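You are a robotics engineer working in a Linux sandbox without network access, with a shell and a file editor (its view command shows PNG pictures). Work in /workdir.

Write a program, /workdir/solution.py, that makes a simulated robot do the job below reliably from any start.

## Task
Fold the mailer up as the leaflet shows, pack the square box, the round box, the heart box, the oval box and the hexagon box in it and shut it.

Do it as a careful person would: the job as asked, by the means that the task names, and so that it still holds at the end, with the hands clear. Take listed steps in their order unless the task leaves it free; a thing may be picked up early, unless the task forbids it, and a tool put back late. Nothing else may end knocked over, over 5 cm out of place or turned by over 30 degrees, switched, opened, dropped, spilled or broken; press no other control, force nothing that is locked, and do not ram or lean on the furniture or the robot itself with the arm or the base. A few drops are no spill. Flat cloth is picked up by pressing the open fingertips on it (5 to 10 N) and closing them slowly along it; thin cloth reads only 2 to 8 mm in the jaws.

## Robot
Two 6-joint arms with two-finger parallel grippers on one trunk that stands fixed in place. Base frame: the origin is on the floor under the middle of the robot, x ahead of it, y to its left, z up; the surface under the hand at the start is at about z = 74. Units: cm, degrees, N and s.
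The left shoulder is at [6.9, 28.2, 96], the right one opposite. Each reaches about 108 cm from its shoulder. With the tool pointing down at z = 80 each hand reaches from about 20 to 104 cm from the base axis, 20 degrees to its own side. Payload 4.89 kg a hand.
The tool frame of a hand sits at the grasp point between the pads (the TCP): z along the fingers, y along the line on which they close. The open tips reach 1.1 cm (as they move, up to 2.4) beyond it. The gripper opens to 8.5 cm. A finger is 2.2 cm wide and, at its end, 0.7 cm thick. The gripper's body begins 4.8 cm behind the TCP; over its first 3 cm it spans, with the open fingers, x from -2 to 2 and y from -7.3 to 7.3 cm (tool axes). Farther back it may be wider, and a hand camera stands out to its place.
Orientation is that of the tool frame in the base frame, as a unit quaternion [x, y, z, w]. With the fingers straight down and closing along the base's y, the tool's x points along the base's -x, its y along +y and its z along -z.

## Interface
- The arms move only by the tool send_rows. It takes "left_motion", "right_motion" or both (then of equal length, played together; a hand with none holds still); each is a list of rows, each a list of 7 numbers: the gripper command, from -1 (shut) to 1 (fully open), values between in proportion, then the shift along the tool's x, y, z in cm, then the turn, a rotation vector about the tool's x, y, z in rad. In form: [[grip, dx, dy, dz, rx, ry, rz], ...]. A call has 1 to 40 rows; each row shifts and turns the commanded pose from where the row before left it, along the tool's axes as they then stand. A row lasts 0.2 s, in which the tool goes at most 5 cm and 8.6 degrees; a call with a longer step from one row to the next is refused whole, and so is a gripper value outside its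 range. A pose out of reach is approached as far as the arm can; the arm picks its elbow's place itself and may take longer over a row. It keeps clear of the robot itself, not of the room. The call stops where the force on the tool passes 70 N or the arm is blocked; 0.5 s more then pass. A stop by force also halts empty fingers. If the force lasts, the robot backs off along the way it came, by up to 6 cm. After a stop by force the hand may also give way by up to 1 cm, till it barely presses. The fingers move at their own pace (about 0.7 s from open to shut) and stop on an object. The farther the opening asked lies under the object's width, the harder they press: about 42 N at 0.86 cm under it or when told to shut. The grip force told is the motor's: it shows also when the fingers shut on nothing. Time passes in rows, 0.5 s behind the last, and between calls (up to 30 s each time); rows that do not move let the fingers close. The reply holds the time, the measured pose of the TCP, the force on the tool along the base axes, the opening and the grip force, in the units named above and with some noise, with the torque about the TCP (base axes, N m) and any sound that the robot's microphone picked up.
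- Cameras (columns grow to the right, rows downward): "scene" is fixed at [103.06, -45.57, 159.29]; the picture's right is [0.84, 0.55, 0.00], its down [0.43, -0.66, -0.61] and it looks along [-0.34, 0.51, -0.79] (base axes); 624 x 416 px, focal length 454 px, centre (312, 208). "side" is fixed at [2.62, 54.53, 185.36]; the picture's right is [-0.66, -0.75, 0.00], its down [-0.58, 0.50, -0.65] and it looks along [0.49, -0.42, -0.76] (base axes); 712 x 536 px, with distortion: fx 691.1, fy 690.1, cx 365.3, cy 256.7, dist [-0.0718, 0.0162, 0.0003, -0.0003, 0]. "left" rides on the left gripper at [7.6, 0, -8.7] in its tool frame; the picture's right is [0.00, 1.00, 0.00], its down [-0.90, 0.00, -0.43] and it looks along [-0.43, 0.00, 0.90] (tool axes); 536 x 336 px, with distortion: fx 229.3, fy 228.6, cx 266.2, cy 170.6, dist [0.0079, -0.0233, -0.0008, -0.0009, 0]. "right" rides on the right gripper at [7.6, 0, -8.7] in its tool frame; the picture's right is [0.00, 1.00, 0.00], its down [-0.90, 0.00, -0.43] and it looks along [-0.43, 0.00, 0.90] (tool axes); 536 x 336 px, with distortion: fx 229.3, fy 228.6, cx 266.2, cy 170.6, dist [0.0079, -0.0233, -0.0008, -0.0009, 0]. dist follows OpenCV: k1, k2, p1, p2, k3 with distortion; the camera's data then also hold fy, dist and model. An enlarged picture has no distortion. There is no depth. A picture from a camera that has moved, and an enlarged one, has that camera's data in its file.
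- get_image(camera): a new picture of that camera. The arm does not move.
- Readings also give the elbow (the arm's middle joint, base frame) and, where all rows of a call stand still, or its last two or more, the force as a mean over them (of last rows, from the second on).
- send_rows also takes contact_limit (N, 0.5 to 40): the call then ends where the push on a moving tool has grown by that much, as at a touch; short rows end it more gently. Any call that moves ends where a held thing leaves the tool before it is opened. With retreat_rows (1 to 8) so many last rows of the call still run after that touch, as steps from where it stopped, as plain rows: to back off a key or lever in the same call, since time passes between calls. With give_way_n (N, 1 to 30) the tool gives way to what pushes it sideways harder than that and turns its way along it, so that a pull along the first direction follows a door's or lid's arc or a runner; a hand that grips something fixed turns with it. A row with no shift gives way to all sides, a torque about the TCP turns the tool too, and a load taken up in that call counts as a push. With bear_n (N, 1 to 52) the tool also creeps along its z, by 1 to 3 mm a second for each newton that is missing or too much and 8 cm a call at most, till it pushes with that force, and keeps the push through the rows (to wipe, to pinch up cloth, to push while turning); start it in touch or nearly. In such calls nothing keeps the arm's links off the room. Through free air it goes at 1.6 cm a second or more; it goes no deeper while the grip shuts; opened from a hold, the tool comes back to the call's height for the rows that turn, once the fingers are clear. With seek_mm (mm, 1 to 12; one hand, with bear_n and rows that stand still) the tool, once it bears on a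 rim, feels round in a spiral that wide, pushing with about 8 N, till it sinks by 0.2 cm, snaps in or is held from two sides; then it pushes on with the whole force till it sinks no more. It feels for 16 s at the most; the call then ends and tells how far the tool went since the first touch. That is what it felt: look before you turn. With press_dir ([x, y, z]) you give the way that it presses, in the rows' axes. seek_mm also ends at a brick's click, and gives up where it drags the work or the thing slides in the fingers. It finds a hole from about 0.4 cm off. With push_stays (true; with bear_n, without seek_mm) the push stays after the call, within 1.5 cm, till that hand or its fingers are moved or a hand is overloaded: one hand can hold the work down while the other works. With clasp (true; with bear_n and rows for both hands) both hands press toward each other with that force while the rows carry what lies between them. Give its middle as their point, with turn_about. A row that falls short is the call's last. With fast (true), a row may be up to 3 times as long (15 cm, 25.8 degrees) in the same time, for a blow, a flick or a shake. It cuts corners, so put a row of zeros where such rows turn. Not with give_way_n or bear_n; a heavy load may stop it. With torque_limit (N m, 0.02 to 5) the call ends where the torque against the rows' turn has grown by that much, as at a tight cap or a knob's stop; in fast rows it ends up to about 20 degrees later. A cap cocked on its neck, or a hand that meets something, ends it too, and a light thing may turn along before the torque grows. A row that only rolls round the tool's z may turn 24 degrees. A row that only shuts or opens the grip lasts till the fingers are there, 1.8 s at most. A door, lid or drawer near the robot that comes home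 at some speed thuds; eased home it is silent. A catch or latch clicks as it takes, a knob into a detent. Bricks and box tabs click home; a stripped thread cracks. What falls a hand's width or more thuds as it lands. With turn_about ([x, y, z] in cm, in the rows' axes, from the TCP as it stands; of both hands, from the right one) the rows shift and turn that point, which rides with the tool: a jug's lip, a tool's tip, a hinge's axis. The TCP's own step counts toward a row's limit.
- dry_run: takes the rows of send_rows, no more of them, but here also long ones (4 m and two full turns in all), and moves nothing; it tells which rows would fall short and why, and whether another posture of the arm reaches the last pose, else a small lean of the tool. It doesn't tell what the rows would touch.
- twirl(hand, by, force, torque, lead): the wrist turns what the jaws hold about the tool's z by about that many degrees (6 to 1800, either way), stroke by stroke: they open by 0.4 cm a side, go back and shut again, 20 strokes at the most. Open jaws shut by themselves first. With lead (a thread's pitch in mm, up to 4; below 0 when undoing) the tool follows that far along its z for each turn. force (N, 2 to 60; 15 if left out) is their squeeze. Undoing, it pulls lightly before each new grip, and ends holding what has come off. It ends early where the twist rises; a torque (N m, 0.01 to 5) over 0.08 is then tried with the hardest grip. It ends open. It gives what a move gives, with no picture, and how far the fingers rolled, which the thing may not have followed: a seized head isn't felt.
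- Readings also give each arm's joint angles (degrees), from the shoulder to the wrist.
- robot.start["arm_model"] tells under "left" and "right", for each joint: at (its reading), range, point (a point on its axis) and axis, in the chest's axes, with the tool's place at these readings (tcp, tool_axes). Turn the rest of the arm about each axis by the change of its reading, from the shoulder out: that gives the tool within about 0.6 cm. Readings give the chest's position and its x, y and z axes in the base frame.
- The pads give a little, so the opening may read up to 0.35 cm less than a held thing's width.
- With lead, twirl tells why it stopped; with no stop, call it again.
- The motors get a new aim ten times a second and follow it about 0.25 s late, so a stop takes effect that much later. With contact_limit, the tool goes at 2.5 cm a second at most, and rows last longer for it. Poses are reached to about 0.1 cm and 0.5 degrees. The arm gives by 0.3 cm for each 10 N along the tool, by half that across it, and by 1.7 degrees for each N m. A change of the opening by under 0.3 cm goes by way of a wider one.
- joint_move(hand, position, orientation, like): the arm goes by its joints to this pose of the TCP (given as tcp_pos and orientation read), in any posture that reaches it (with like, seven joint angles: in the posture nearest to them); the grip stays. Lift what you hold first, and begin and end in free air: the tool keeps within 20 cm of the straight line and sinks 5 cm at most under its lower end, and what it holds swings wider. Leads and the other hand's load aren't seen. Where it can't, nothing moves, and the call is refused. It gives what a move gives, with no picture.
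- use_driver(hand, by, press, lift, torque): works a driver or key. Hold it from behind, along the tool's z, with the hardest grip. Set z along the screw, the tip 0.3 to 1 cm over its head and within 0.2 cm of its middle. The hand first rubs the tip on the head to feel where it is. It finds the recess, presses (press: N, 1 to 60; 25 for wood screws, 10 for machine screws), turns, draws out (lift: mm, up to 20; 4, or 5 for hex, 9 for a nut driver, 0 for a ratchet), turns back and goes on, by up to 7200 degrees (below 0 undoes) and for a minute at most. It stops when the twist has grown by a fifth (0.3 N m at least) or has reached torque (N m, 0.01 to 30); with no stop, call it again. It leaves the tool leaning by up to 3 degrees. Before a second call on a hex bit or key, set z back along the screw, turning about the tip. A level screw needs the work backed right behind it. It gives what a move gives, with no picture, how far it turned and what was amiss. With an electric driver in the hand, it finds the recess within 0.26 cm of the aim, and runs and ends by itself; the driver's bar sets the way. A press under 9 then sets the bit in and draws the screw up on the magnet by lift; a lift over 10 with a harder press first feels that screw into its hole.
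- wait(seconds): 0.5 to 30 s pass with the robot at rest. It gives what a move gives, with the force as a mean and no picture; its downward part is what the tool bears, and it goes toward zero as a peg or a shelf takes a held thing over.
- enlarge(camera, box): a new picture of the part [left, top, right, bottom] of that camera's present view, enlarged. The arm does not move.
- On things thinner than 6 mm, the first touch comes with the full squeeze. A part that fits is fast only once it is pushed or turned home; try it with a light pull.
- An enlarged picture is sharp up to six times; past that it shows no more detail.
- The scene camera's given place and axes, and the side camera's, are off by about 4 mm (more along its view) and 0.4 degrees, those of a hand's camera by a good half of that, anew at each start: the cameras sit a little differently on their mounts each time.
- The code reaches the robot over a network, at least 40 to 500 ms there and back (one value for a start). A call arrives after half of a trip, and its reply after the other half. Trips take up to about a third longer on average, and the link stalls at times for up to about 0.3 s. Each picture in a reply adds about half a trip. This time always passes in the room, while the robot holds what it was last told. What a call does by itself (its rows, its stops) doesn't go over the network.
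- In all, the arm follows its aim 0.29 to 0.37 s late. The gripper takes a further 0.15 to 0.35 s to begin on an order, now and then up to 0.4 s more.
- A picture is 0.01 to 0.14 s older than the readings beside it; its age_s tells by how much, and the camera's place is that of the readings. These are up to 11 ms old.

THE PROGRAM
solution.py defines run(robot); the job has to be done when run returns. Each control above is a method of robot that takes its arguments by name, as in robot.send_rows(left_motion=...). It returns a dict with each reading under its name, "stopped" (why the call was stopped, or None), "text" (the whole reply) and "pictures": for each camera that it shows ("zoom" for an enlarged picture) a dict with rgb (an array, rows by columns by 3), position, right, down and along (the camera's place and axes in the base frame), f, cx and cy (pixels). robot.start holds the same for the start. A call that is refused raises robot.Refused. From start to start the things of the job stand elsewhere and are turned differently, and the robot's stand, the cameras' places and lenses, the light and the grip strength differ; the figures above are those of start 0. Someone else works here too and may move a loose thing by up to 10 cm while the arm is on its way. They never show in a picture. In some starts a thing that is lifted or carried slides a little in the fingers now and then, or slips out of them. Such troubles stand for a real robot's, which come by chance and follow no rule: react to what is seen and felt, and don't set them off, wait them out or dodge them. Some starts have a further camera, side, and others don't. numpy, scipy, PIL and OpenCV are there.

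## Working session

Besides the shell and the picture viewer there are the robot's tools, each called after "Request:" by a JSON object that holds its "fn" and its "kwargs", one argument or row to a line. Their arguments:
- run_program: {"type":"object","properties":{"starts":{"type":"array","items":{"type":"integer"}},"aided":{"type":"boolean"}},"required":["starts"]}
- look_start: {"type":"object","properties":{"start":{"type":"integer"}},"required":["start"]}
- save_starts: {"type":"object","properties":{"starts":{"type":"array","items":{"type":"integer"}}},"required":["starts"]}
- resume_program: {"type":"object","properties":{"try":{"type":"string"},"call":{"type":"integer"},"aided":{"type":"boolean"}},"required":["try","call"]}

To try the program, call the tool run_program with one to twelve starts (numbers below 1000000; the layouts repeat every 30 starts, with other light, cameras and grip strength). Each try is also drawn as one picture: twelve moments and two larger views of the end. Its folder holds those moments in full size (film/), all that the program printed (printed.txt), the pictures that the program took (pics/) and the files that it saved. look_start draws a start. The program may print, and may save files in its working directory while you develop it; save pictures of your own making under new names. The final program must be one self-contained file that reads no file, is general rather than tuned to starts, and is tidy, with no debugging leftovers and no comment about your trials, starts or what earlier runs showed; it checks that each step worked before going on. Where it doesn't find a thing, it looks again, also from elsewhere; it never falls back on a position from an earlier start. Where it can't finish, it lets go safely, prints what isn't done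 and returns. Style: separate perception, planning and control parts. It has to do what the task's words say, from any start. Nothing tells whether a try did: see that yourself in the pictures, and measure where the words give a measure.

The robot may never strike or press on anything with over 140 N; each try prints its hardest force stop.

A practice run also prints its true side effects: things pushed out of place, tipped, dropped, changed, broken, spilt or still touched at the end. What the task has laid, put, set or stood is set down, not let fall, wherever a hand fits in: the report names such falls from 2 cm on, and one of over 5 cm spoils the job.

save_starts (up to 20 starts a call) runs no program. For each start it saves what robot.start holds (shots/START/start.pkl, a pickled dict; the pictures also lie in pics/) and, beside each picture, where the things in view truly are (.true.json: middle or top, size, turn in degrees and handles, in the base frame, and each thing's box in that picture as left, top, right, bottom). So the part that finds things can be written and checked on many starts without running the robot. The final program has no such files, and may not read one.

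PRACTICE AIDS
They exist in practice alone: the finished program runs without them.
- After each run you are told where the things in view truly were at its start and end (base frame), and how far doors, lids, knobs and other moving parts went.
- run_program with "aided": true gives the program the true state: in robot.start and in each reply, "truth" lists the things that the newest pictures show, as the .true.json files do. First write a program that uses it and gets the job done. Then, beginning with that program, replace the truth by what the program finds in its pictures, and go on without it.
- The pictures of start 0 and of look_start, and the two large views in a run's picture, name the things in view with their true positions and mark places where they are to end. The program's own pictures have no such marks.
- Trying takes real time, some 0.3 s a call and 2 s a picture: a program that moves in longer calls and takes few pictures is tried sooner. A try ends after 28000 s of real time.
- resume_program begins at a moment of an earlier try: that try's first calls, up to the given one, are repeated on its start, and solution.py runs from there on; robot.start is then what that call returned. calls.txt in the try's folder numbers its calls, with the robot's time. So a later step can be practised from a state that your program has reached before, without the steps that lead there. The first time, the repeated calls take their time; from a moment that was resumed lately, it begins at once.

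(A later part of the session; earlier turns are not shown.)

```bash
cd /workdir && ls && wc -l src/*.py && cat src/a_model.py
```

```text
bench.py
build.py
clr.py
dev
mk.py
mont.py
ov.py
pics
runs
shots
solution.py
src
src_bak1
start0
sub.py
tb.py
tmp1.py
tmp2.py
tmp3.py
tv.py
  186 src/a_model.py
  399 src/b_perception.py
  256 src/c_planning.py
  224 src/d_control.py
  711 src/e_job.py
 1776 total
"""Fold a die-cut mailer, pack five small boxes in it and shut it.

The parts are: the model of the things, perception (hand cameras), planning
(where to work and how to grasp), control (the two arms) and the job's steps.
Units are cm, degrees and N.  The mailer's own frame has its origin under the
middle of its floor, x across, y toward the lid and z up from the table.
"""
import re
from collections import namedtuple
from contextlib import suppress
from functools import partial
from itertools import product

import cv2
import numpy as np
from scipy.ndimage import distance_transform_edt, map_coordinates
from scipy.optimize import least_squares
from scipy.spatial.transform import Rotation


# =============================================================================
# Model
# =============================================================================

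TABLE = 74.0        # height of the work surface
CARD = 0.3          # thickness of the card
X, Y, Z = np.eye(3)


class Failure(Exception):
    """A step could not be brought to its end."""


def vec(*values):
    return np.array(values, float)


def unit(v):
    return np.asarray(v, float) / np.linalg.norm(v)


def sind(angle):
    return np.sin(np.radians(angle))


def cosd(angle):
    return np.cos(np.radians(angle))


def turn(axis, angle):
    return Rotation.from_rotvec(unit(axis) * np.radians(angle)).as_matrix()


def solid(outline, z=0.):
    return np.c_[outline, np.full(len(outline), z)]


def wrap(angle):
    return (angle + 180) % 360 - 180


class Frame:
    """A frame on the table; mirrored if need be, so that its x points away from the robot."""

    def __init__(self, x, y, yaw, mirrored=False):
        self.pose = vec(x, y, yaw)
        self.mirrored = mirrored
        self.origin = vec(x, y, TABLE)
        self.axes = turn(Z, yaw) @ np.diag([1., -1. if mirrored else 1., 1.])

    def at(self, pose):
        return Frame(*pose, self.mirrored)

    def world(self, points):
        return np.asarray(points, float) @ self.axes.T + self.origin

    def local(self, points):
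        return (np.asarray(points, float) - self.origin) @ self.axes


Panel = namedtuple('Panel', 'parent hinge outward outline')

FLOOR_X, FLOOR_Y = 9.15, 7.15       # half size of the floor, to its creases
WALL = 4.12                         # height of the walls
EAR_Y = 6.87                        # creases of the ears
ROLL_Y = -11.58                     # middle of the double crease on the front wall
LID_X, LID_Y, FLAP_Y = 8.7, FLOOR_Y + WALL, 24.58
TUCK = 3.3                          # depth of the lid's wings and flap


def _panels():
    def both(half):
        return np.array(half + [(-x, y) for x, y in reversed(half)])

    panels = {
        'floor': Panel(None, None, None, both([(FLOOR_X, -FLOOR_Y), (FLOOR_X, FLOOR_Y)])),
        'front wall': Panel('floor', -FLOOR_Y * Y, -Y, both([(9.3, -11.25), (9.3, -FLOOR_Y)])),
        'wall top': Panel('front wall', -11.25 * Y, -Y, both([(9.0, -11.92), (9.0, -11.25)])),
        'inner wall': Panel('wall top', -11.92 * Y, -Y, both([
            (3.15, -15.9), (3.6, -16.24), (6.35, -16.24), (6.9, -15.9), (8.55, -15.9), (8.85, -11.92)])),
        'back wall': Panel('floor', FLOOR_Y * Y, Y, both([(9.25, FLOOR_Y), (9.25, LID_Y)])),
        'lid': Panel('back wall', LID_Y * Y, Y, both([(LID_X, LID_Y), (LID_X, FLAP_Y)])),
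        'flap': Panel('lid', FLAP_Y * Y, Y, both([(8.1, FLAP_Y), (7.05, 27.8)])),
    }
    for place, s in (('near', -1), ('far', 1)):
        side, mirror = place + ' side', vec(s, 1)
        panels[side] = Panel('floor', s * FLOOR_X * X, s * X, mirror * [
            (FLOOR_X, -EAR_Y), (13.27, -EAR_Y), (13.27, EAR_Y), (FLOOR_X, EAR_Y)])
        panels[place + ' front ear'] = Panel(side, -EAR_Y * Y, -Y, mirror * [
            (9.55, -12.2), (12.05, -12.2), (13.08, -10.3), (13.08, -EAR_Y), (9.55, -EAR_Y)])
        panels[place + ' back ear'] = Panel(side, EAR_Y * Y, Y, mirror * [
            (9.55, EAR_Y), (13.08, EAR_Y), (13.08, 9.65), (12.05, 11.6), (9.55, 11.6)])
        panels[place + ' wing'] = Panel('lid', s * LID_X * X, s * X, mirror * [
            (LID_X, 11.8), (9.57, 12.1), (10.4, 12.75), (11.3, 13.9), (12, 15.3), (12, 22.45), (LID_X, 23.7)])
    return panels


PANELS = _panels()
BLANK_MIDDLE = vec(0, 6, 0)

# The three creases of the front wall, at the stages of its folding.
FRONT_FLAT, FRONT_CREASED, FRONT_RAISED, FRONT_SPRUNG, FRONT_LOCKED = (
    dict(zip(('front wall', 'wall top', 'inner wall'), angles))
    for angles in ((0, 0, 0), (0, 10, 24), (46, 12, 30), (52, 35, 68), (89, 89, 90)))


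def panel_poses(frame, angles):
    """For each panel, the rotation and shift that take it from the flat blank into the room."""
    poses = {}
    for name, panel in PANELS.items():
        if panel.parent is None:
            poses[name] = frame.axes, frame.world([0, 0, CARD / 2])
        else:
            axes, origin = poses[panel.parent]
            fold = turn(np.cross(panel.outward, Z), angles.get(name, 0))
            poses[name] = axes @ fold, origin + axes @ (panel.hinge - fold @ panel.hinge)
    return poses


def panel_polygons(frame, angles=None):
    """The outlines of the panels in the room; without angles, those of the flat blank."""
    return [solid(PANELS[name].outline) @ axes.T + origin
            for name, (axes, origin) in panel_poses(frame, angles or {}).items()]


# A grip is the direction in which the jaws close, the width there and the point to hold.
Grip = namedtuple('Grip', 'angle width point')
Shape = namedtuple('Shape', 'outline height period grips hue hue_range saturation')


def _arc(middle, radii, first, last, count):
    angles = np.linspace(first, last, count)
    return np.c_[cosd(angles), sind(angles)] * radii + middle


def _grips(angles, width):
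    return [Grip(angle, width, vec(0, 0)) for angle in angles]


BOXES = {
    'square box': Shape(_arc(0, 2.97, 45, 315, 4), 3.0, 90, _grips((0, 90), 4.2), 145, 30, 0.17),
    'round box': Shape(_arc(0, 2.2, 0, 345, 24), 3.0, 1, _grips(range(0, 180, 15), 4.4), 51, 15, 0.24),
    'heart box': Shape(
        np.r_[[(-2.2, -2.2)], _arc((0.73, -0.73), 1.47, -90, 90, 9), _arc((-0.73, 0.73), 1.47, 0, 180, 9)],
        2.6, 360, [Grip(0, 4.4, vec(0, -0.5)), Grip(90, 4.4, vec(-0.5, 0))], -5, 16, 0.3),
    'oval box': Shape(_arc(0, (2.7, 1.8), 0, 345, 24), 2.8, 180, _grips((90,), 3.6), 280, 38, 0.2),
    'hexagon box': Shape(_arc(0, 2.5, 0, 300, 6), 3.0, 60, _grips((30, 90, 150), 4.33), 23.5, 11.5, 0.3),
}

# A box that stands on the table is its x, y and turn; in any other position it is a Body.
Body = namedtuple('Body', 'middle axes')


def standing(name, box, floor=0.):
    return Body(vec(*box[:2], TABLE + floor + BOXES[name].height / 2), turn(Z, box[2]))


def stands(name, body):
    return body.axes[2, 2] > cosd(12) and body.middle[2] < TABLE + BOXES[name].height / 2 + 0.9


def box_corners(name, body):
    shape = BOXES[name]
    rings = np.concatenate([solid(shape.outline, end * shape.height / 2) for end in (-1, 1)])
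    return rings @ body.axes.T + body.middle
```

```bash
cd /workdir && cat src/b_perception.py
```

```text
# =============================================================================
# Perception
# =============================================================================

FINGERS_IN_VIEW = np.array([    # what the open gripper hides of its camera's picture
    (0, 294), (28, 270), (86, 264), (136, 214), (158, 199), (186, 197), (197, 208), (197, 246), (174, 300),
    (218, 311), (314, 311), (358, 300), (335, 246), (337, 200), (372, 197), (392, 211), (448, 266),
    (506, 272), (536, 305), (536, 336), (0, 336)], np.int32)
MOUNT_SPREAD = vec(0.25, 0.25, 0.35, 0.25, 0.25, 0.25)     # how far off a hand camera may sit


class Camera:
    """What is learnt about one camera: its colour cast and the error of its mount."""

    def __init__(self, name):
        self.name = name
        self.gain = None
        self.mount = np.zeros(6)

    def balance(self, rgb):
        if self.gain is None:
            low, high = rgb.min(-1), rgb.max(-1)
            pale = (low > 0.7 * high) & (high < 252)
            white = rgb[pale & (low >= np.percentile(low[pale], 90))].mean(0)
            self.gain = (white.mean() / white).astype(np.float32)
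        return rgb * self.gain


class View:
    """One picture, freed of distortion and colour cast."""

    def __init__(self, camera, picture, jaws_open=True):
        self.camera = camera
        self.given_place = vec(*picture['position'])
        self.given_axes = np.array([picture['right'], picture['down'], picture['along']], float)
        self.focal = vec(picture['f'], picture.get('fy', picture['f']))
        self.centre = vec(picture['cx'], picture['cy'])
        rgb = np.asarray(picture['rgb'], np.float32)
        valid = np.ones(rgb.shape[:2], np.float32)
        cv2.fillPoly(valid, [FINGERS_IN_VIEW if jaws_open else cv2.convexHull(FINGERS_IN_VIEW)], 0)
        if picture.get('dist') is not None:
            lens = np.diag([*self.focal, 1.])
            lens[:2, 2] = self.centre
            rgb, valid = (cv2.undistort(image, lens, vec(*picture['dist'])) for image in (rgb, valid))
        self.valid = valid > 0.99
        self.rgb = rgb = camera.balance(cv2.GaussianBlur(rgb, (0, 0), 0.7))
        self.whiteness = rgb.min(-1) - 1.5 * np.ptp(rgb, axis=-1)
        self.hue, self.saturation, self.value = cv2.split(cv2.cvtColor(rgb, cv2.COLOR_RGB2HSV))
        self.card = self.valid & (self.saturation < 0.13) & (self.value > 45)
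        self.wood = (np.abs(self.hue - 32) < 6.5) & (self.saturation < 0.62 - self.value / 1250)
        self.mat = self.coloured(212, 22, 0.13)

    def coloured(self, hue, hue_range, saturation):
        return (self.valid & ~self.wood & (np.abs(wrap(self.hue - hue)) < hue_range)
                & (self.saturation > saturation) & (self.value > 15))

    def pose(self):
        mount = self.camera.mount
        tilt = Rotation.from_rotvec(mount[3:], degrees=True).as_matrix()
        return self.given_place + mount[:3] @ self.given_axes, tilt @ self.given_axes

    def project(self, points):
        place, axes = self.pose()
        seen = (points - place) @ axes.T
        return seen[..., :2] / np.maximum(seen[..., 2:], 0.5) * self.focal + self.centre

    def on_level(self, pixels, z):
        """Where the rays of these pixels meet the level z."""
        place, axes = self.pose()
        rays = (pixels - self.centre) / self.focal @ axes[:2] + axes[2]
        return place + rays * (z - place[2]) / np.minimum(rays[..., 2:], -1e-3)

    def paint(self, polygons):
        """Mask of the pixels that these polygons in the room cover."""
        mask = np.zeros(self.valid.shape, np.uint8)
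        for polygon in polygons:
            cv2.fillPoly(mask, [np.round(self.project(polygon) * 16).astype(np.int32)], 1, shift=4)
        return mask > 0


def sample(image, pixels, order=0):
    return map_coordinates(image.astype(np.float32), [pixels[..., 1], pixels[..., 0]], order=order)


class TableMap:
    """The table seen from straight above, put together from several views."""

    CELL = 0.5
    CORNER = vec(40, -80)
    SIZE = (180, 320)
    RIM = 2.0       # bare wood around the mat

    def __init__(self, views):
        cells = np.stack(np.indices(self.SIZE), -1)
        self.xy = cells * self.CELL + self.CORNER
        points = np.dstack([self.xy, np.full(self.SIZE, TABLE)])
        self.seen, self.card, self.mat = (
            sum(sample(getattr(view, layer), view.project(points)) for view in views)
            for layer in ('valid', 'card', 'mat'))
        mat = cv2.morphologyEx((self.mat > 0.6 * self.seen).astype(np.uint8), cv2.MORPH_OPEN, np.ones((5, 5)))
        count, labels, stats, _ = cv2.connectedComponentsWithStats(mat)
        wide = [i for i in range(1, count) if stats[i, cv2.CC_STAT_AREA] * self.CELL ** 2 > 300]
        if not wide:
            raise Failure('the table is not in view')
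        mat = np.isin(labels, wide)
        hull = cv2.convexHull(cv2.findNonZero(mat.astype(np.uint8)))
        self.top = cv2.fillConvexPoly(np.zeros(self.SIZE, np.uint8), hull, 1) > 0
        self.edge = self._near_edge(mat)
        self.leaflet_distance = None

    def _near_edge(self, mat):
        """The x of the table's edge that faces the robot."""
        columns = np.flatnonzero(mat.any(0))
        first = mat.argmax(0)[columns]
        first = first[np.abs(first - np.percentile(first, 25, method='lower')) <= 2]
        return self.CORNER[0] + (first.mean() - 0.5) * self.CELL - self.RIM

    def paint(self, polygons):
        mask = np.zeros(self.SIZE, np.uint8)
        for polygon in polygons:
            cells = (polygon[:, :2] - self.CORNER) / self.CELL
            cv2.fillPoly(mask, [np.round(cells[:, ::-1] * 16).astype(np.int32)], 1, shift=4)
        return mask > 0

    def distance(self, mask):
        """Map of the distance to the nearest cell of a mask."""
        return distance_transform_edt(~mask) * self.CELL if mask.any() else np.full(self.SIZE, 99.)

    def read(self, layer, points):
        cells = (np.asarray(points)[..., :2] - self.CORNER) / self.CELL
        values = map_coordinates(layer.astype(float), cells.reshape(-1, 2).T, order=1, mode='nearest')
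        return values.reshape(cells.shape[:-1])

    def mark_leaflet(self, frame):
        """Whatever else is white on the table is the leaflet on its stand."""
        away = self.distance(self.paint(panel_polygons(frame))) > 1.5
        white = self.top & away & (self.card > 0) & (self.mat == 0)
        white = cv2.morphologyEx(white.astype(np.uint8), cv2.MORPH_OPEN, np.ones((3, 3)))
        self.leaflet_distance = self.distance(cv2.morphologyEx(white, cv2.MORPH_CLOSE, np.ones((15, 15))) > 0)

    def find_blank(self):
        """Rough frame of the flat mailer: the place and turn at which its outline fits best."""
        share = (2 * self.card - self.seen) / np.maximum(self.seen, 1)
        half, spot = 56, self.CORNER + 56 * self.CELL
        share = np.pad(share.astype(np.float32), half)
        best = (0.6, None)
        for yaw in range(-90, 270, 3):
            offset = turn(Z, yaw)[:2] @ BLANK_MIDDLE
            inside = self.paint(panel_polygons(Frame(*(spot - offset), yaw)))[:2 * half, :2 * half]
            depth = distance_transform_edt(inside)
            band = inside & (depth < 6)
            ring = ~inside & (distance_transform_edt(~inside) < 4)
            pattern = (band / band.sum() - ring / ring.sum()) / 2
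            scores = cv2.matchTemplate(share, pattern.astype(np.float32), cv2.TM_CCORR)
            cell = np.unravel_index(scores.argmax(), scores.shape)
            if scores[cell] > best[0]:
                mirrored = yaw > 90
                place = self.CORNER + vec(*cell) * self.CELL - offset
                best = scores[cell], Frame(*place, yaw - 180 * mirrored, mirrored)
        return best[1]


def _edge_points(outline, spacing):
    """Points along a panel's edges, with the edges' directions and outward normals."""
    points, tangents = [], []
    for a, b in zip(outline, np.roll(outline, -1, 0)):
        count = int(np.linalg.norm(b - a) / spacing)
        for i in range(1, count):
            points.append(a + (b - a) * i / count)
            tangents.append(unit(b - a))
    points, tangents = solid(points), solid(tangents)
    sense = np.sign(cv2.contourArea(outline.astype(np.float32), oriented=True))
    return points, tangents, sense * np.cross(tangents, Z)


EDGES = {name: _edge_points(thing.outline, 0.1 if name in BOXES else 0.4) for name, thing in {**PANELS, **BOXES}.items()}


def _face(view, pose):
    """Offset from a panel's middle plane to the face that the camera sees."""
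    axes, origin = pose
    return np.sign((view.pose()[0] - origin) @ axes[:, 2]) * CARD / 2 * Z


def silhouette(view, frame, angles):
    polygons = []
    for name, pose in panel_poses(frame, angles).items():
        polygons.append((solid(PANELS[name].outline) + _face(view, pose)) @ pose[0].T + pose[1])
    return cv2.morphologyEx(view.paint(polygons).astype(np.uint8), cv2.MORPH_CLOSE, np.ones((5, 5))) > 0


def _outline(view, frame, angles):
    """For each panel, its points on the mailer's silhouette, with their pixels and outward normals."""
    cover = silhouette(view, frame, angles)
    for name, pose in panel_poses(frame, angles).items():
        flat, tangents, outward = EDGES[name]
        flat = flat + _face(view, pose)
        pixels, ahead, beyond = (view.project(p @ pose[0].T + pose[1])
                                 for p in (flat, flat + 0.1 * tangents, flat + 0.1 * outward))
        normals = (ahead - pixels)[:, ::-1] * (1, -1)
        normals /= np.linalg.norm(normals, axis=1, keepdims=True) + 1e-9
        normals *= np.sign(((beyond - pixels) * normals).sum(1, keepdims=True))
        free = (sample(cover, pixels + 2.5 * normals) == 0) & (sample(cover, pixels + 5 * normals) == 0)
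        if free.any():
            yield name, flat[free], pixels[free], normals[free]


def _match_edges(view, frame, angles, reach):
    """Pair points of the mailer's silhouette with the card's edges in the picture."""
    steps = np.arange(-reach - 1, reach + 1.25, 0.5)
    for name, flat, pixels, normals in _outline(view, frame, angles):
        lines = pixels[:, None] + steps[:, None] * normals[:, None]
        profile = sample(view.whiteness, lines, 1)
        drop = profile[:, :-2] - profile[:, 2:]
        inside, outside = (sample(view.saturation, lines[:, 1:-1] + way * normals[:, None], 1) for way in (-2, 3))
        strength = (inside < 0.22) * np.clip(8 * (outside - inside), 0, 1) * drop / (np.abs(profile[:, :-2]) + 40)
        peak = steps[1:-1][(strength * (1 - 0.3 * np.abs(steps[1:-1]) / reach)).argmax(1)]
        weights = np.maximum(drop, 0) ** 2 * (np.abs(steps[1:-1] - peak[:, None]) <= 2)
        offsets = weights @ steps[1:-1] / (weights.sum(1) + 1e-9)
        found = sample(view.valid, lines).all(1) & (strength.max(1) > 0.07)
        if found.any():
            yield view, name, flat[found], normals[found], (pixels + offsets[:, None] * normals)[found]


def agreement(views, frame, angles):
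    """The share of the silhouette that parts mailer from mat (upright or level edges, whichever is less)."""
    hits, checked = np.zeros(2), np.zeros(2)
    for view in views:
        for _, _, pixels, normals in _outline(view, frame, angles):
            inner, outer = pixels - 4 * normals, pixels + 5 * normals
            telling = sample(view.valid, inner) * sample(view.mat | view.card, outer)
            checked += telling @ normals ** 2
            hits += telling * (sample(view.mat, outer) > sample(view.mat, inner)) @ normals ** 2
    return np.min(hits / np.maximum(checked, 15))


def fit_mailer(views, frame, angles, free=(), calibrate=False):
    """Fit the mailer's place, the free hinges and, if asked, the cameras' mounts to the views.

    Returns the frame, the angles and how well they agree with the views.
    """
    cameras = list({view.camera.name: view.camera for view in views}.values()) if calibrate else []
    first = np.r_[frame.pose, [angles[name] for name in free], *[camera.mount for camera in cameras]]
    prior = np.r_[first[:3 + len(free)], np.zeros(6 * len(cameras))]
    spread = np.r_[3, 3, 10, [3] * len(free), np.tile(MOUNT_SPREAD / 4, len(cameras))]

    def unpack(values):
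        for camera, mount in zip(cameras, values[3 + len(free):].reshape(-1, 6)):
            camera.mount = mount.copy()
        return frame.at(values[:3]), {**angles, **dict(zip(free, values[3:]))}

    def gaps(values, matches):
        poses = panel_poses(*unpack(values))
        return np.concatenate([[]] + [
            ((view.project(flat @ poses[name][0].T + poses[name][1]) - pixels) * normals).sum(1)
            for view, name, flat, normals, pixels in matches])

    values = first
    for reach in (12, 8, 4, 3):
        matches = [match for view in views for match in _match_edges(view, *unpack(values), reach)]
        scale = reach / 4

        def errors(trial):
            gap = gaps(trial, matches) / scale
            return np.r_[scale * np.sign(gap) * np.sqrt(np.log1p(gap ** 2)), (trial - prior) / spread]

        values = least_squares(errors, values, max_nfev=12).x
    return *unpack(values), agreement(views, *unpack(values))


def coverage(views, frame, angles):
    """The pixels of card that the silhouette covers, less all others that it covers."""
    covers = [silhouette(view, frame, angles) for view in views]
    return sum(2 * (cover & view.card).sum() - (cover & view.valid).sum() for view, cover in zip(views, covers))


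def rough_frame(views, frame, angles):
    """The frame, not far from this one, at which the silhouette covers the card best."""
    for shifts, turns in ((range(-12, 13, 2), (0,)), ((-1, 0, 1), range(-30, 31, 5)), ((-1, 0, 1), (-2, 0, 2))):
        frame = max((frame.at(frame.pose + change) for change in product(shifts, shifts, turns)),
                    key=lambda frame: coverage(views, frame, angles))
    return frame


def rough_angles(views, frame, angles, name):
    """The angles, with one hinge set so that the silhouette covers the card best."""
    def score(state):
        return coverage(views, frame, {**angles, **state}) - 0.3 * abs(state[name] - angles.get(name, 0))

    if name == 'front wall':
        states = FRONT_FLAT, FRONT_CREASED, FRONT_RAISED, FRONT_SPRUNG, FRONT_LOCKED
    elif name.endswith('ear'):      # it shows only while it sticks out; folded in, it is white on white
        states = [{name: angle} for angle in (*range(-40, 0, 5), 80)]
    else:
        states = [{name: angle} for angle in range(0, 115, 5)]
    return {**angles, **max(states, key=score)}


def mismatch(view, frame, angles, table):
    """The share of the band along the mailer's outline that shows the wrong thing."""
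    cover = silhouette(view, frame, angles)
    inside, outside = distance_transform_edt(cover), distance_transform_edt(~cover)
    inner, outer = (view.valid & (12 < depth) & (depth < 30) for depth in (inside, outside))
    outer &= view.on_level(np.dstack(np.indices(cover.shape)[::-1]), TABLE)[..., 0] > table.edge
    return ((inner & view.mat).sum() + (outer & view.card).sum()) / max((inner | outer).sum(), 1)


COMPASS = _arc(0, 1, 0, 352, 45).T      # a blob is compared with a box by its extent in these directions


def _blobs(view, name, table):
    """Contours of the patches on the table that have the box's colour and about its size."""
    shape = BOXES[name]
    mask = view.coloured(shape.hue, shape.hue_range, shape.saturation)
    ground = view.on_level(np.c_[columns, rows], TABLE)
    mask[rows, columns] = table.read(table.distance(table.top), ground) < table.RIM - 0.5 + 2 * (shape.hue < 90)
    mask = cv2.morphologyEx(mask.astype(np.uint8), cv2.MORPH_OPEN, np.ones((3, 3)))
    mask = cv2.morphologyEx(mask, cv2.MORPH_CLOSE, np.ones((5, 5)))
    return [contour[:, 0] for contour in cv2.findContours(mask, cv2.RETR_EXTERNAL, cv2.CHAIN_APPROX_SIMPLE)[0]
            if 7 < cv2.contourArea(view.on_level(contour[:, 0], TABLE + 1.5)[:, :2].astype(np.float32)) < 70]


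def _overshoot(view, blob, corners):
    return (view.project(corners) @ COMPASS).max(0) - (blob @ COMPASS).max(0)


def _overlap(view, blob, corners):
    model, seen = (cv2.convexHull(points.astype(np.float32)) for points in (view.project(corners), blob))
    shared = cv2.intersectConvexConvex(model, seen)[0]
    return shared / (cv2.contourArea(model) + cv2.contourArea(seen) - shared)


def find_box(view, name, table, floor=0.):
    """How well the box shows in this view as one that stands (0 to 1), and its x, y and turn."""
    def corners(box):
        return box_corners(name, standing(name, box, floor))

    def refined(blob, yaw):
        def gaps(values):
            return np.r_[_overshoot(view, blob, corners(values)) - values[3], values[3]]

        middle = view.on_level(blob.mean(0), TABLE + floor + BOXES[name].height / 2)
        return least_squares(gaps, [*middle[:2], yaw, 0], loss='soft_l1', x_scale=(1, 1, 20, 5), max_nfev=8)

    best = 0, None
    for blob in _blobs(view, name, table):
        box = min((refined(blob, yaw) for yaw in range(0, BOXES[name].period, 30)), key=lambda fit: fit.cost).x[:3]
        best = max(best, (_overlap(view, blob, corners(box)), box), key=lambda result: result[0])
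    return best


def _lines(view, body, curves):
    """How much each of some parallel curves on a box stands out in colour from the others."""
    pixels = view.project(np.array(curves) @ body.axes.T + body.middle)
    colours = np.stack([sample(channel, pixels, 1) for channel in cv2.split(view.rgb)], -1)
    ground = np.median(colours, axis=0)
    return np.median(np.linalg.norm(colours - ground, axis=-1) / np.linalg.norm(ground, axis=-1), axis=1)


def _right_way_round(views, name, body):
    """A box's top bears a gold line, and the seam of its lid is nearer to the top than to the bottom."""
    (ring, _, outward), height, up = EDGES[name], BOXES[name].height, body.axes[2]
    if abs(up[2]) > 0.6:
        curves = [scale * ring + np.sign(up[2]) * height / 2 * Z for scale in np.linspace(0.6, 0.86, 9)]
        line = np.median([_lines(view, body, curves).max() for view in views])
        DBG.append(line)
        return (line > 0.035) == (up[2] > 0)
    curves = [ring[outward @ up > 0.5] + part * height * Z for part in np.linspace(-0.27, 0.27, 14)]
    DBG.append((100*sum(_lines(view, body, curves) for view in views)).astype(int))
    return sum(_lines(view, body, curves) for view in views).argmax() >= 7


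def find_body(views, name, table):
    """How well the box shows in these views from several sides (0 to 1), and how it lies."""
    seen = [(view, max(blobs, key=cv2.contourArea)) for view in views if (blobs := _blobs(view, name, table))]
    if len(seen) < 2:
        return 0, None

    def body(values):
        return Body(values[:3], Rotation.from_rotvec(values[3:6]).as_matrix())

    def gaps(values):
        corners = box_corners(name, body(values))
        gap = np.concatenate([_overshoot(view, blob, corners) for view, blob in seen]) - values[6]
        return np.r_[np.where(gap > 0, np.sqrt(np.log1p(gap ** 2)), gap), 3 * values[6]]    # walls may hide a part

    middle = least_squares(lambda point: np.concatenate([view.project(point) - blob.mean(0) for view, blob in seen]),
                           seen[0][0].on_level(seen[0][1].mean(0), TABLE + 2)).x
    turns = [Rotation.from_euler('ZXZ', angles, degrees=True).as_rotvec()
             for angles in product(range(0, 360, 30), (0, 45, 90), range(0, BOXES[name].period, 30))]
    guesses = sorted((np.r_[middle, rotation, 0] for rotation in np.unique(np.round(turns, 3), axis=0)),
                     key=lambda values: np.sum(gaps(values) ** 2))
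    found = body(min((least_squares(gaps, guess, loss='soft_l1', max_nfev=20) for guess in guesses[:16]),
                     key=lambda fit: fit.cost).x)
    if not _right_way_round([view for view, _ in seen], name, found):
        found = Body(found.middle, found.axes @ turn([*BOXES[name].outline[0], 0], 180))
    return np.percentile([_overlap(view, blob, box_corners(name, found)) for view, blob in seen], 75), found
```

```bash
cd /workdir && cat src/c_planning.py src/d_control.py
```

```text
# =============================================================================
# Planning
# =============================================================================

HANDS = ('left', 'right')
SIDE = {'left': 1, 'right': -1}
SHUT, OPEN = 0., 8.5
TIP = 2.39          # how far the shut fingertips reach beyond the TCP
FINGER = 1.1        # half the width of a finger
SQUEEZE = 0.6       # the jaws are told this much less than a box's width; a full grip may crush it

# What is left out of a pose stays as it was.
Pose = namedtuple('Pose', 'place axes opening', defaults=(None, None, None))
# A hold is a way to take a box; `swing` is by how much the tool is to lean back before it lets go.
Hold = namedtuple('Hold', 'point width closing lean swing cost')
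Grasp = namedtuple('Grasp', 'hand pose hold span rotation foot')
Posture = namedtuple('Posture', 'stretch bearing roll wrist')

# Place of each box in the mailer, and the direction in which the jaws hold it there.
CELLS = {
    'square box': (5.35, -2.4, Y), 'oval box': (-0.1, -2.7, Y), 'round box': (-5.6, -2.4, Y),
    'heart box': (1.2, 3.0, X), 'hexagon box': (-4.9, 2.9, X),
}
FREE_CELL = (5.6, 3.8)


def tip_length(opening):
    """The fingers swing on links, so their tips draw back as they open."""
    return TIP + 5.715 * (np.sqrt(1 - (opening / 11.43 - 0.105) ** 2) - cosd(6))


def heading(direction):
    return np.degrees(np.arctan2(direction[1], direction[0]))


def tool_axes(camera, lean=0, toward=None):
    """Axes of a tool that points down with its camera on one side and its wrist leaning over."""
    x = unit([*camera[:2], 0])
    tilt = turn(np.cross(Z, x if toward is None else [*toward[:2], 0]), lean)
    return tilt @ np.c_[x, np.cross(-Z, x), -Z]


def raised(pose, height):
    return pose._replace(place=pose.place + height * Z)


class Tool:
    """One way of holding the fingers in a frame, and the point of them that does the work.

    That point is the middle of the tips' lowest edge; with `lead`, of the edge that faces that way.
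    """

    def __init__(self, frame, camera, lean=0, toward=None, lead=None):
        self.frame = frame
        self.local_axes = tool_axes(camera, lean, toward)
        x, _, z = (frame.axes @ self.local_axes).T
        self.axes = np.c_[x, np.cross(z, x), z]
        self.contact = np.r_[-np.sign(self.axes[2, :2].round(2)) * (FINGER, 0.75), TIP]
        if lead is not None:
            self.contact[0] = FINGER * np.sign(self.direction(lead)[0])

    def direction(self, local):
        """A direction of the frame in the tool's axes."""
        return self.frame.axes @ local @ self.axes

    def at(self, point, opening=None, contact=None):
        contact = self.contact if contact is None else contact
        return Pose(self.frame.world(point) - self.axes @ contact, self.axes, opening)

    def point(self, pose):
        return self.frame.local(pose.place + pose.axes @ self.contact)


def arm_base(hand):
    return vec(6, 42 * SIDE[hand], 96)


def posture(hand, pose):
    """How far the arm is stretched at this pose, where it points and how far its last joint is rolled."""
    x, _, z = pose.axes.T
    flange = pose.place - 24.2 * z - arm_base(hand)
    bearing = heading(flange) + SIDE[hand] * np.degrees(np.arcsin(13.4 / np.hypot(*flange[:2])))
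    ahead, across = vec(cosd(bearing), sind(bearing), 0), vec(-sind(bearing), cosd(bearing), 0)
    link = unit(np.cross(z, across))
    wrist = flange - 10 * link
    roll = np.degrees(np.arctan2(np.cross(link, x) @ z, -link @ x))
    return Posture(np.hypot(wrist @ ahead, wrist[2]), bearing, roll, wrist + arm_base(hand))


def reachable(hand, pose, stretch=80.4):
    arm = posture(hand, pose)
    return arm.stretch < stretch and abs(arm.roll) < 168


def within_reach(hand, pose):
    """The pose, drawn toward the arm's base as far as need be."""
    inward = unit((arm_base(hand) - pose.place) * (1, 1, 0))
    while posture(hand, pose).stretch > 79:
        pose = pose._replace(place=pose.place + inward)
    return pose


def route(hand, start, goal, height, table):
    """Poses that lead up to a height, across and down, clear of the leaflet and the wrist's stop."""
    def lifted(pose):
        return raised(pose, max(0, TABLE + height - (pose.place + TIP * pose.axes[:, 2])[2]))

    first, last = lifted(start), lifted(goal)
    middle = (first.place + last.place) / 2
    if table is not None:
        room = table.read(table.leaflet_distance, np.linspace(first.place, last.place, 20))
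        if room.min() < min(room[0] - 0.5, room[-1] - 0.5, 10):
            near, far = sorted((first.place, last.place), key=lambda place: place[0])
            middle[:2] = near[0], far[1]
    swing = Rotation.from_matrix(first.axes.T @ last.axes)
    halfway = Rotation.from_rotvec(swing.as_rotvec() / 2).as_matrix()
    rolled = [arm.bearing + arm.roll for arm in (posture(hand, first), posture(hand, last))]
    if abs(rolled[1] - rolled[0]) > 150:
        halfway = halfway @ turn(Z, wrap(heading(-(first.axes @ halfway)[:, 0]) - np.mean(rolled)))
    return [first, Pose(middle, first.axes @ halfway, goal.opening), last, goal]


class Obstacles:
    """What stands on the table, as footprints with heights."""

    def __init__(self, table, frame, angles, boxes):
        self.table = table
        walls = table.paint([panel for panel in panel_polygons(frame, angles) if panel[:, 2].max() > TABLE + 1])
        others = table.paint([Frame(*box).world(solid(BOXES[name].outline)) for name, box in boxes.items()])
        self.layers = [(table.distance(walls), WALL + CARD), (table.distance(others), 3 + CARD),
                       (table.leaflet_distance, 30)]

    def clearance(self, hand, pose, closed=None):
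        """Smallest gap between these things and the gripper, taken as a set of balls, as it closes so far."""
        half, tip = pose.opening / 2, tip_length(pose.opening)
        fingers = [(x, s * (y + 0.4), tip - back, 0.45) for x, s, y, back in product(
            (-0.7, 0.7), (-1, 1), np.linspace(half, closed / 2, 4) if closed else [half], (0.4, 2))]
        balls = np.array([
            *fingers, *[(0, s * (half / 2 + 2.2), -3, 1.2) for s in (-1, 1)],
            *[(0, s * 5.2, -6.4, 2.1) for s in (-1, 1)],
            (8, 0, -9.7, 2.4), (-4, 0, -10, 2.2), (0, 0, -14, 4.4), (0, 0, -24, 4.6)])
        points = np.r_[balls[:, :3] @ pose.axes.T + pose.place, [posture(hand, pose).wrist]]
        radii, heights = np.r_[balls[:, 3], 5.5], points[:, 2] - TABLE
        gaps = [np.hypot(self.table.read(distance, points), np.maximum(heights - top, 0)) - radii
                for distance, top in self.layers]
        return min(np.min(gaps), (heights - radii)[len(fingers):].min())


def standing_holds(name, box, leans, skews=(0,)):
    shape = BOXES[name]
    return [Hold(Frame(*box).world([*grip.point, shape.height - 0.9]), grip.width,
                 box[2] + grip.angle + flip + skew, lean, 0, abs(lean) / 10 + abs(skew) / 8)
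            for grip, flip, lean, skew in product(shape.grips, (0, 180), leans, skews)]


def righting_holds(name, body):
    """Holds that turn a box toward standing, and as a second choice those that only get it out."""
    top = body.axes[:, 2]
    tilt = np.degrees(np.arccos(top[2]))
    if 15 < tilt < 165:
        ways = [(heading(top) - 90, min(tilt - 15, 80), 0), (heading(top) - 90, 0, 10), (heading(top), 0, 10)]
    else:
        closings = [heading(body.axes @ turn(Z, grip.angle) @ X) for grip in BOXES[name].grips]
        ways = [(closing, 80 * (tilt > 90), 0) for closing in closings] + [(closing, 0, 10) for closing in closings]
    holds = []
    for (closing, swing, cost), sense, extra in product(ways, (1, -1), (0, -10, 10)):
        across = turn(Z, closing) @ X
        extent = (box_corners(name, body) - body.middle) @ across
        point = body.middle + (extent.max() + extent.min()) / 2 * across + 0.4 * top * (1 if tilt < 135 else -1)
        holds.append(Hold(point, np.ptp(extent), closing + 90 * (1 - sense), sense * (swing / 2 + extra),
                          sense * swing, cost + abs(extra) / 10))
    return holds


def make_grasp(hand, name, body, hold):
    """`foot` is the point that comes to rest on the table under the box's middle, after the rotation."""
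    camera = turn(Z, hold.closing) @ Y
    axes, corners = tool_axes(camera, hold.lean), box_corners(name, body) - body.middle
    rotation = tool_axes(camera, hold.lean - hold.swing) @ axes.T
    pads = vec(*hold.point[:2], max(hold.point[2], TABLE + 1.7 + 0.5 * abs(sind(hold.lean))))
    span = np.ptp(corners @ axes[:, 1])
    pose = Pose(pads - axes[:, 2] * (tip_length(hold.width) - 1), axes, span)
    return Grasp(hand, pose, hold, span, rotation, body.middle + (corners @ rotation[2]).min() * rotation[2])


def carried(grasp, place, spin):
    """The pose at which the held box rests at a place, spun by an angle."""
    rotation = turn(Z, spin) @ grasp.rotation
    return Pose(place + rotation @ (grasp.pose.place - grasp.foot), rotation @ grasp.pose.axes, grasp.hold.width + 0.7)


def ranked_grasps(name, body, holds, obstacles):
    """The grasps that the arms can make, the best first."""
    found = []
    for hand, hold in product(HANDS, holds):
        grasp = make_grasp(hand, name, body, hold)
        arm = posture(hand, grasp.pose)
        for margin in (2.2, 1.0) if reachable(hand, grasp.pose, 81.2) else ():
            pose = grasp.pose._replace(opening=grasp.span + margin)
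            gap = obstacles.clearance(hand, pose, hold.width - SQUEEZE)
            if gap > -0.2:
                found.append((hold.cost + abs(arm.roll) / 150 - margin - 4 * min(gap, 0.8) + arm.stretch / 20
                              + 2 * max(arm.stretch - 79.5, 0), grasp._replace(pose=pose)))
            if gap > 0.8:
                break
    return [grasp for _, grasp in sorted(found, key=lambda item: item[0])]


def cell_pose(grasp, name, frame, obstacles):
    """The pose that puts the held box in its cell, if there is one."""
    x, y, closing = CELLS[name]
    poses = [carried(grasp, frame.world([x, y, CARD]), heading(frame.axes @ closing) + flip - grasp.hold.closing)
             for flip in (0, 180)]
    poses = [pose for pose in poses
             if reachable(grasp.hand, pose) and obstacles.clearance(grasp.hand, pose) > -0.5]
    return min(poses, key=lambda pose: abs(posture(grasp.hand, pose).roll), default=None)


def parking_pose(grasp, table, keep_clear, boxes, obstacles):
    """The pose that sets the held box down on a free spot close by, well within the arm's reach."""
    base = arm_base(grasp.hand)[:2]
    reach = np.linalg.norm(table.xy - base, axis=-1)
    free = (table.distance(~table.top) > 3) & (table.distance(keep_clear) > 7.5) & (reach < 84)
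    free &= table.leaflet_distance > 10
    for box in boxes.values():
        free &= np.linalg.norm(table.xy - box[:2], axis=-1) > 9
    spots = table.xy[::3, ::3][free[::3, ::3]]
    spots = sorted(spots, key=lambda spot: np.linalg.norm(spot - grasp.foot[:2]))
    for spot, spin in product(spots, (0, 90, -90, 180) if grasp.hold.swing else (0,)):
        pose = carried(grasp, vec(*spot, TABLE), spin + heading(spot - base) - heading(grasp.foot[:2] - base))
        if reachable(grasp.hand, pose) and obstacles.clearance(grasp.hand, pose) > 0.4:
            return pose
    return None


def work_place(table, frame):
    """Where both arms reach all round the mailer; its near side juts out over the table's edge."""
    return frame.at((min(table.edge + 9.5, 75), 8.5 if frame.mirrored else -8.5, 0))


def cage(frame, diagonal, z=0., gap=0.):
    """Poses of the front and the lid hand with a fingertip in each of two opposite corners of the blank."""
    poses = []
    for across, along, (x, y) in ((diagonal, -1, (8.82, -12.2)), (-diagonal, 1, (LID_X, 23.7))):
        tool = Tool(frame, -X, 6 * (across > 0), lead=-across * X)
        poses.append(tool.at((across * (x + gap), y + along * (0.75 + gap), z), SHUT))
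    return poses


def swept_area(table, start, goal):
    """What the mailer and the fingers in its corners pass over on the way."""
    hull = solid([(-12, -15), (12, -15), (11.5, 26), (-11.5, 26)])
    frames = [start.at(pose) for pose in np.linspace(start.pose, goal.pose, 12)]
    return table.paint([polygon for frame in frames for polygon in [frame.world(hull), *panel_polygons(frame)]])


# =============================================================================
# Control
# =============================================================================

class Hitch(Failure):
    """Something went amiss that a new look and a new try may mend."""


class Arms:
    """Turns poses into rows, and keeps track of the poses that the robot was told."""

    MAX_ROWS = 40

    def __init__(self, robot):
        self.robot = robot
        self.reading = robot.start
        self.aims = {hand: self.measured(hand) for hand in HANDS}
        self.clicks = 0
        self.carrying = None    # the grasp, while a box is in a hand

    def measured(self, hand):
        axes = Rotation.from_quat(self.reading[hand + '_orientation']).as_matrix()
        return Pose(vec(*self.reading[hand + '_tcp_pos']), axes, self.reading[hand + '_opening'])

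    def force(self, hand):
        return vec(*self.reading[hand + '_wrist_force'])

    def resync(self, hand):
        self.aims[hand] = self.measured(hand)._replace(opening=self.aims[hand].opening)

    def _interpolate(self, hand, way, step, swing):
        poses, last = [], self.aims[hand]
        for pose in way:
            pose = Pose(*(old if new is None else new for old, new in zip(last, pose)))
            shift = pose.place - last.place
            rotation = Rotation.from_matrix(last.axes.T @ pose.axes).as_rotvec(degrees=True)
            count = int(np.ceil(max(np.linalg.norm(shift) / step, np.linalg.norm(rotation) / swing, 0.1) - 1e-6))
            for part in np.arange(1, count + 1) / count:
                axes = last.axes @ Rotation.from_rotvec(rotation * part, degrees=True).as_matrix()
                poses.append(Pose(last.place + shift * part, axes, pose.opening))
            last = pose
        return poses

    def _row(self, hand, pose):
        last, self.aims[hand] = self.aims[hand], pose
        row = np.r_[np.clip(2 * pose.opening / OPEN - 1, -1, 1), (pose.place - last.place) @ last.axes,
                    Rotation.from_matrix(last.axes.T @ pose.axes).as_rotvec()]
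        return row.round(7).tolist()

    def move(self, ways, step=4., swing=8., rest=0, touch=None):
        """Lead hands through their poses; True if a touch ended it."""
        paths = {hand: self._interpolate(hand, way, step, swing) for hand, way in ways.items()}
        count = max(map(len, paths.values())) + rest
        options = {'contact_limit': touch} if touch else {}
        for first in range(0, count, self.MAX_ROWS):
            span = range(first, min(first + self.MAX_ROWS, count))
            rows = {hand + '_motion': [self._row(hand, path[min(i, len(path) - 1)]) for i in span]
                    for hand, path in paths.items()}
            self.reading = self.robot.send_rows(**rows, **options)
            self.clicks += sum(line.count('click') for line in self.reading['text'].splitlines()
                               if line.startswith('heard'))
            stopped = self.reading['stopped']
            if not stopped:
                continue
            told = {hand: paths.get(hand, [self.aims[hand]]) for hand in HANDS}
            for hand in HANDS:
                self.resync(hand)
            if 'held thing' in stopped and not self.carrying:
                # Only card has sprung out of the jaws: both hands take up again what they were doing.
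                done = first + int(re.search(r'row (\d+)', stopped)[1])
                return self.move({hand: path[min(done, len(path) - 1):] for hand, path in told.items()},
                                 step, swing, rest, touch)
            if touch and 'held thing' not in stopped:
                return True
            raise Hitch(stopped)
        late = self._late(ways)
        if late:
            self.reading = self.robot.wait(seconds=0.8)
            late = self._late(late)
        for hand in late:
            self.resync(hand)
        if late:
            raise Hitch(f'the {late[0]} hand fell short of its aim')
        return False

    def _late(self, hands):
        """Those hands that are farther from their aims than the force on them explains."""
        return [hand for hand in hands if np.linalg.norm(self.measured(hand).place - self.aims[hand].place)
                > 1.2 + np.linalg.norm(self.force(hand)) / 12]


class Hand:
    """One gripper with its camera."""

    def __init__(self, arms, name):
        self.arms, self.name = arms, name
        self.camera = Camera(name)
        self.table = None

    @property
    def aim(self):
        return self.arms.aims[self.name]

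    @property
    def pose(self):
        return self.arms.measured(self.name)

    @property
    def force(self):
        return self.arms.force(self.name)

    @property
    def holding(self):
        return self.pose.opening - self.aim.opening > SQUEEZE / 3

    def move(self, *way, **options):
        return self.arms.move({self.name: way}, **options)

    def route(self, goal, height=9):
        return route(self.name, self.aim, goal, height, self.table)

    def travel(self, goal, height=9, **options):
        return self.move(*self.route(goal, height), **options)

    def jaws(self, opening):
        return self.move(Pose(opening=opening))

    def grip(self, widest, narrowest):
        """Close in steps on a box, which may turn in the jaws as they do."""
        while widest > narrowest:
            self.jaws(widest - SQUEEZE)
            widest = self.pose.opening
            if widest - self.aim.opening > 0.65 * SQUEEZE:
                return True
        return False

    def pause(self, seconds):
        self.move(Pose(), rest=int(5 * seconds))

    def trim(self):
        """In free air, take out what the tool lacks of its aim."""
        goal = self.aim
        self.move(Pose(), rest=1)
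        self.arms.resync(self.name)
        self.move(goal, rest=1)

    def lower(self, pose):
        """Come down gently where nothing should be in the way."""
        if self.move(pose, step=0.5, touch=7):
            raise Hitch('something is in the way of the fingers')

    def press(self, tool, spot, force):
        """Hold the card down at a spot, with no push to any side."""
        self.travel(tool.at((*spot, 6), SHUT))
        self.lower(tool.at((*spot, 1.3)))
        self.move(tool.at((*spot, CARD - force / 50)), step=0.7, rest=2)
        for _ in range(4):
            excess = self.force - force * Z
            if abs(excess[2]) < 0.15 * force and np.hypot(*excess[:2]) < 4:
                break
            self.move(Pose(self.aim.place + excess / (50, 50, 33)), rest=2)

    def look(self):
        picture = self.arms.robot.get_image(camera=self.name)['pictures'][self.name]
        return View(self.camera, picture, self.pose.opening > OPEN - 0.3)


def travel_together(goals, height=9):
    arms = next(iter(goals)).arms
    arms.move({hand.name: hand.route(goal, height) for hand, goal in goals.items()}, rest=1)


def pry(hand, tool, hinge, outward, depth, push, angle):
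    """Lift a flat panel by the friction of a fingertip on its edge, which leaves a gap under it."""
    def at(r, z):
        return tool.at(hinge + outward * r + Z * z, SHUT)

    def felt():
        return hand.force @ tool.frame.axes @ outward, hand.force[2], tool.point(hand.pose)[2]

    hand.travel(at(depth + 0.7, 5))
    hand.lower(at(depth + 0.7, 1))
    for push in push + np.arange(3) * 2:
        r, z = depth + 0.7, -0.2
        for _ in range(3):
            hand.move(at(r, z), step=0.5, rest=2)
            _, down, height = felt()
            if down > 3.5 or height < -0.25:
                break
            z -= (6 - down) / 30
        r = depth - 0.3
        for _ in range(6):
            hand.move(at(r, z), step=0.4, rest=2)
            inward, down, height = felt()
            if abs(inward - push) < 2.5 and down < 5.5 and (down > 1.5 or height < -0.1):
                break
            r += np.clip((inward - push) / 28, -0.4, 0.4)
            z += np.clip((down - 4) / 30, -0.15, 0.15) * (height > -0.25)
        arm = depth - 0.5
        hand.move(*[at(r - arm + arm * cosd(a), z + arm * sind(a)) for a in np.linspace(0, angle + 4, 8)[1:]],
                  step=0.7, rest=2)
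        caught = felt()[0] > 3
        hand.move(at(depth + 0.5, arm * sind(angle)), at(depth + 0.5, 0.2), step=1.5)
        if caught:
            return
    raise Hitch('the edge of the card slips off the fingertip')


def fold(hand, tool, hinge, outward, depth, angle, seconds):
    """Slide under a raised panel, bend it over to an angle and hold it there, so that the crease sets."""
    def at(r, z):
        return tool.at(hinge + outward * (r - 0.2) + Z * z, SHUT)

    def on_face(a):
        return at((depth - 0.8) * cosd(a) + 0.15 * sind(a), 0.15 + (depth - 0.8) * sind(a) - 0.15 * cosd(a))

    ramp = ((22, 0.2), (35, 0.27 * depth), (45, 0.44 * depth), (55, 0.58 * depth), (70, 0.68 * depth))
    hand.move(*[at(depth * cosd(a) + 0.15 * sind(a), z) for a, z in ramp],
              *map(on_face, np.linspace(90, angle, int(abs(angle - 90) / 8) + 2)), step=0.6)
    hand.pause(seconds + 0.5)
    hand.move(*map(on_face, np.linspace(angle, 90, 4)), at(0.6 * depth, depth - 0.6),
              at(0.6 * depth + 0.5, depth + 2), step=1.5)
```

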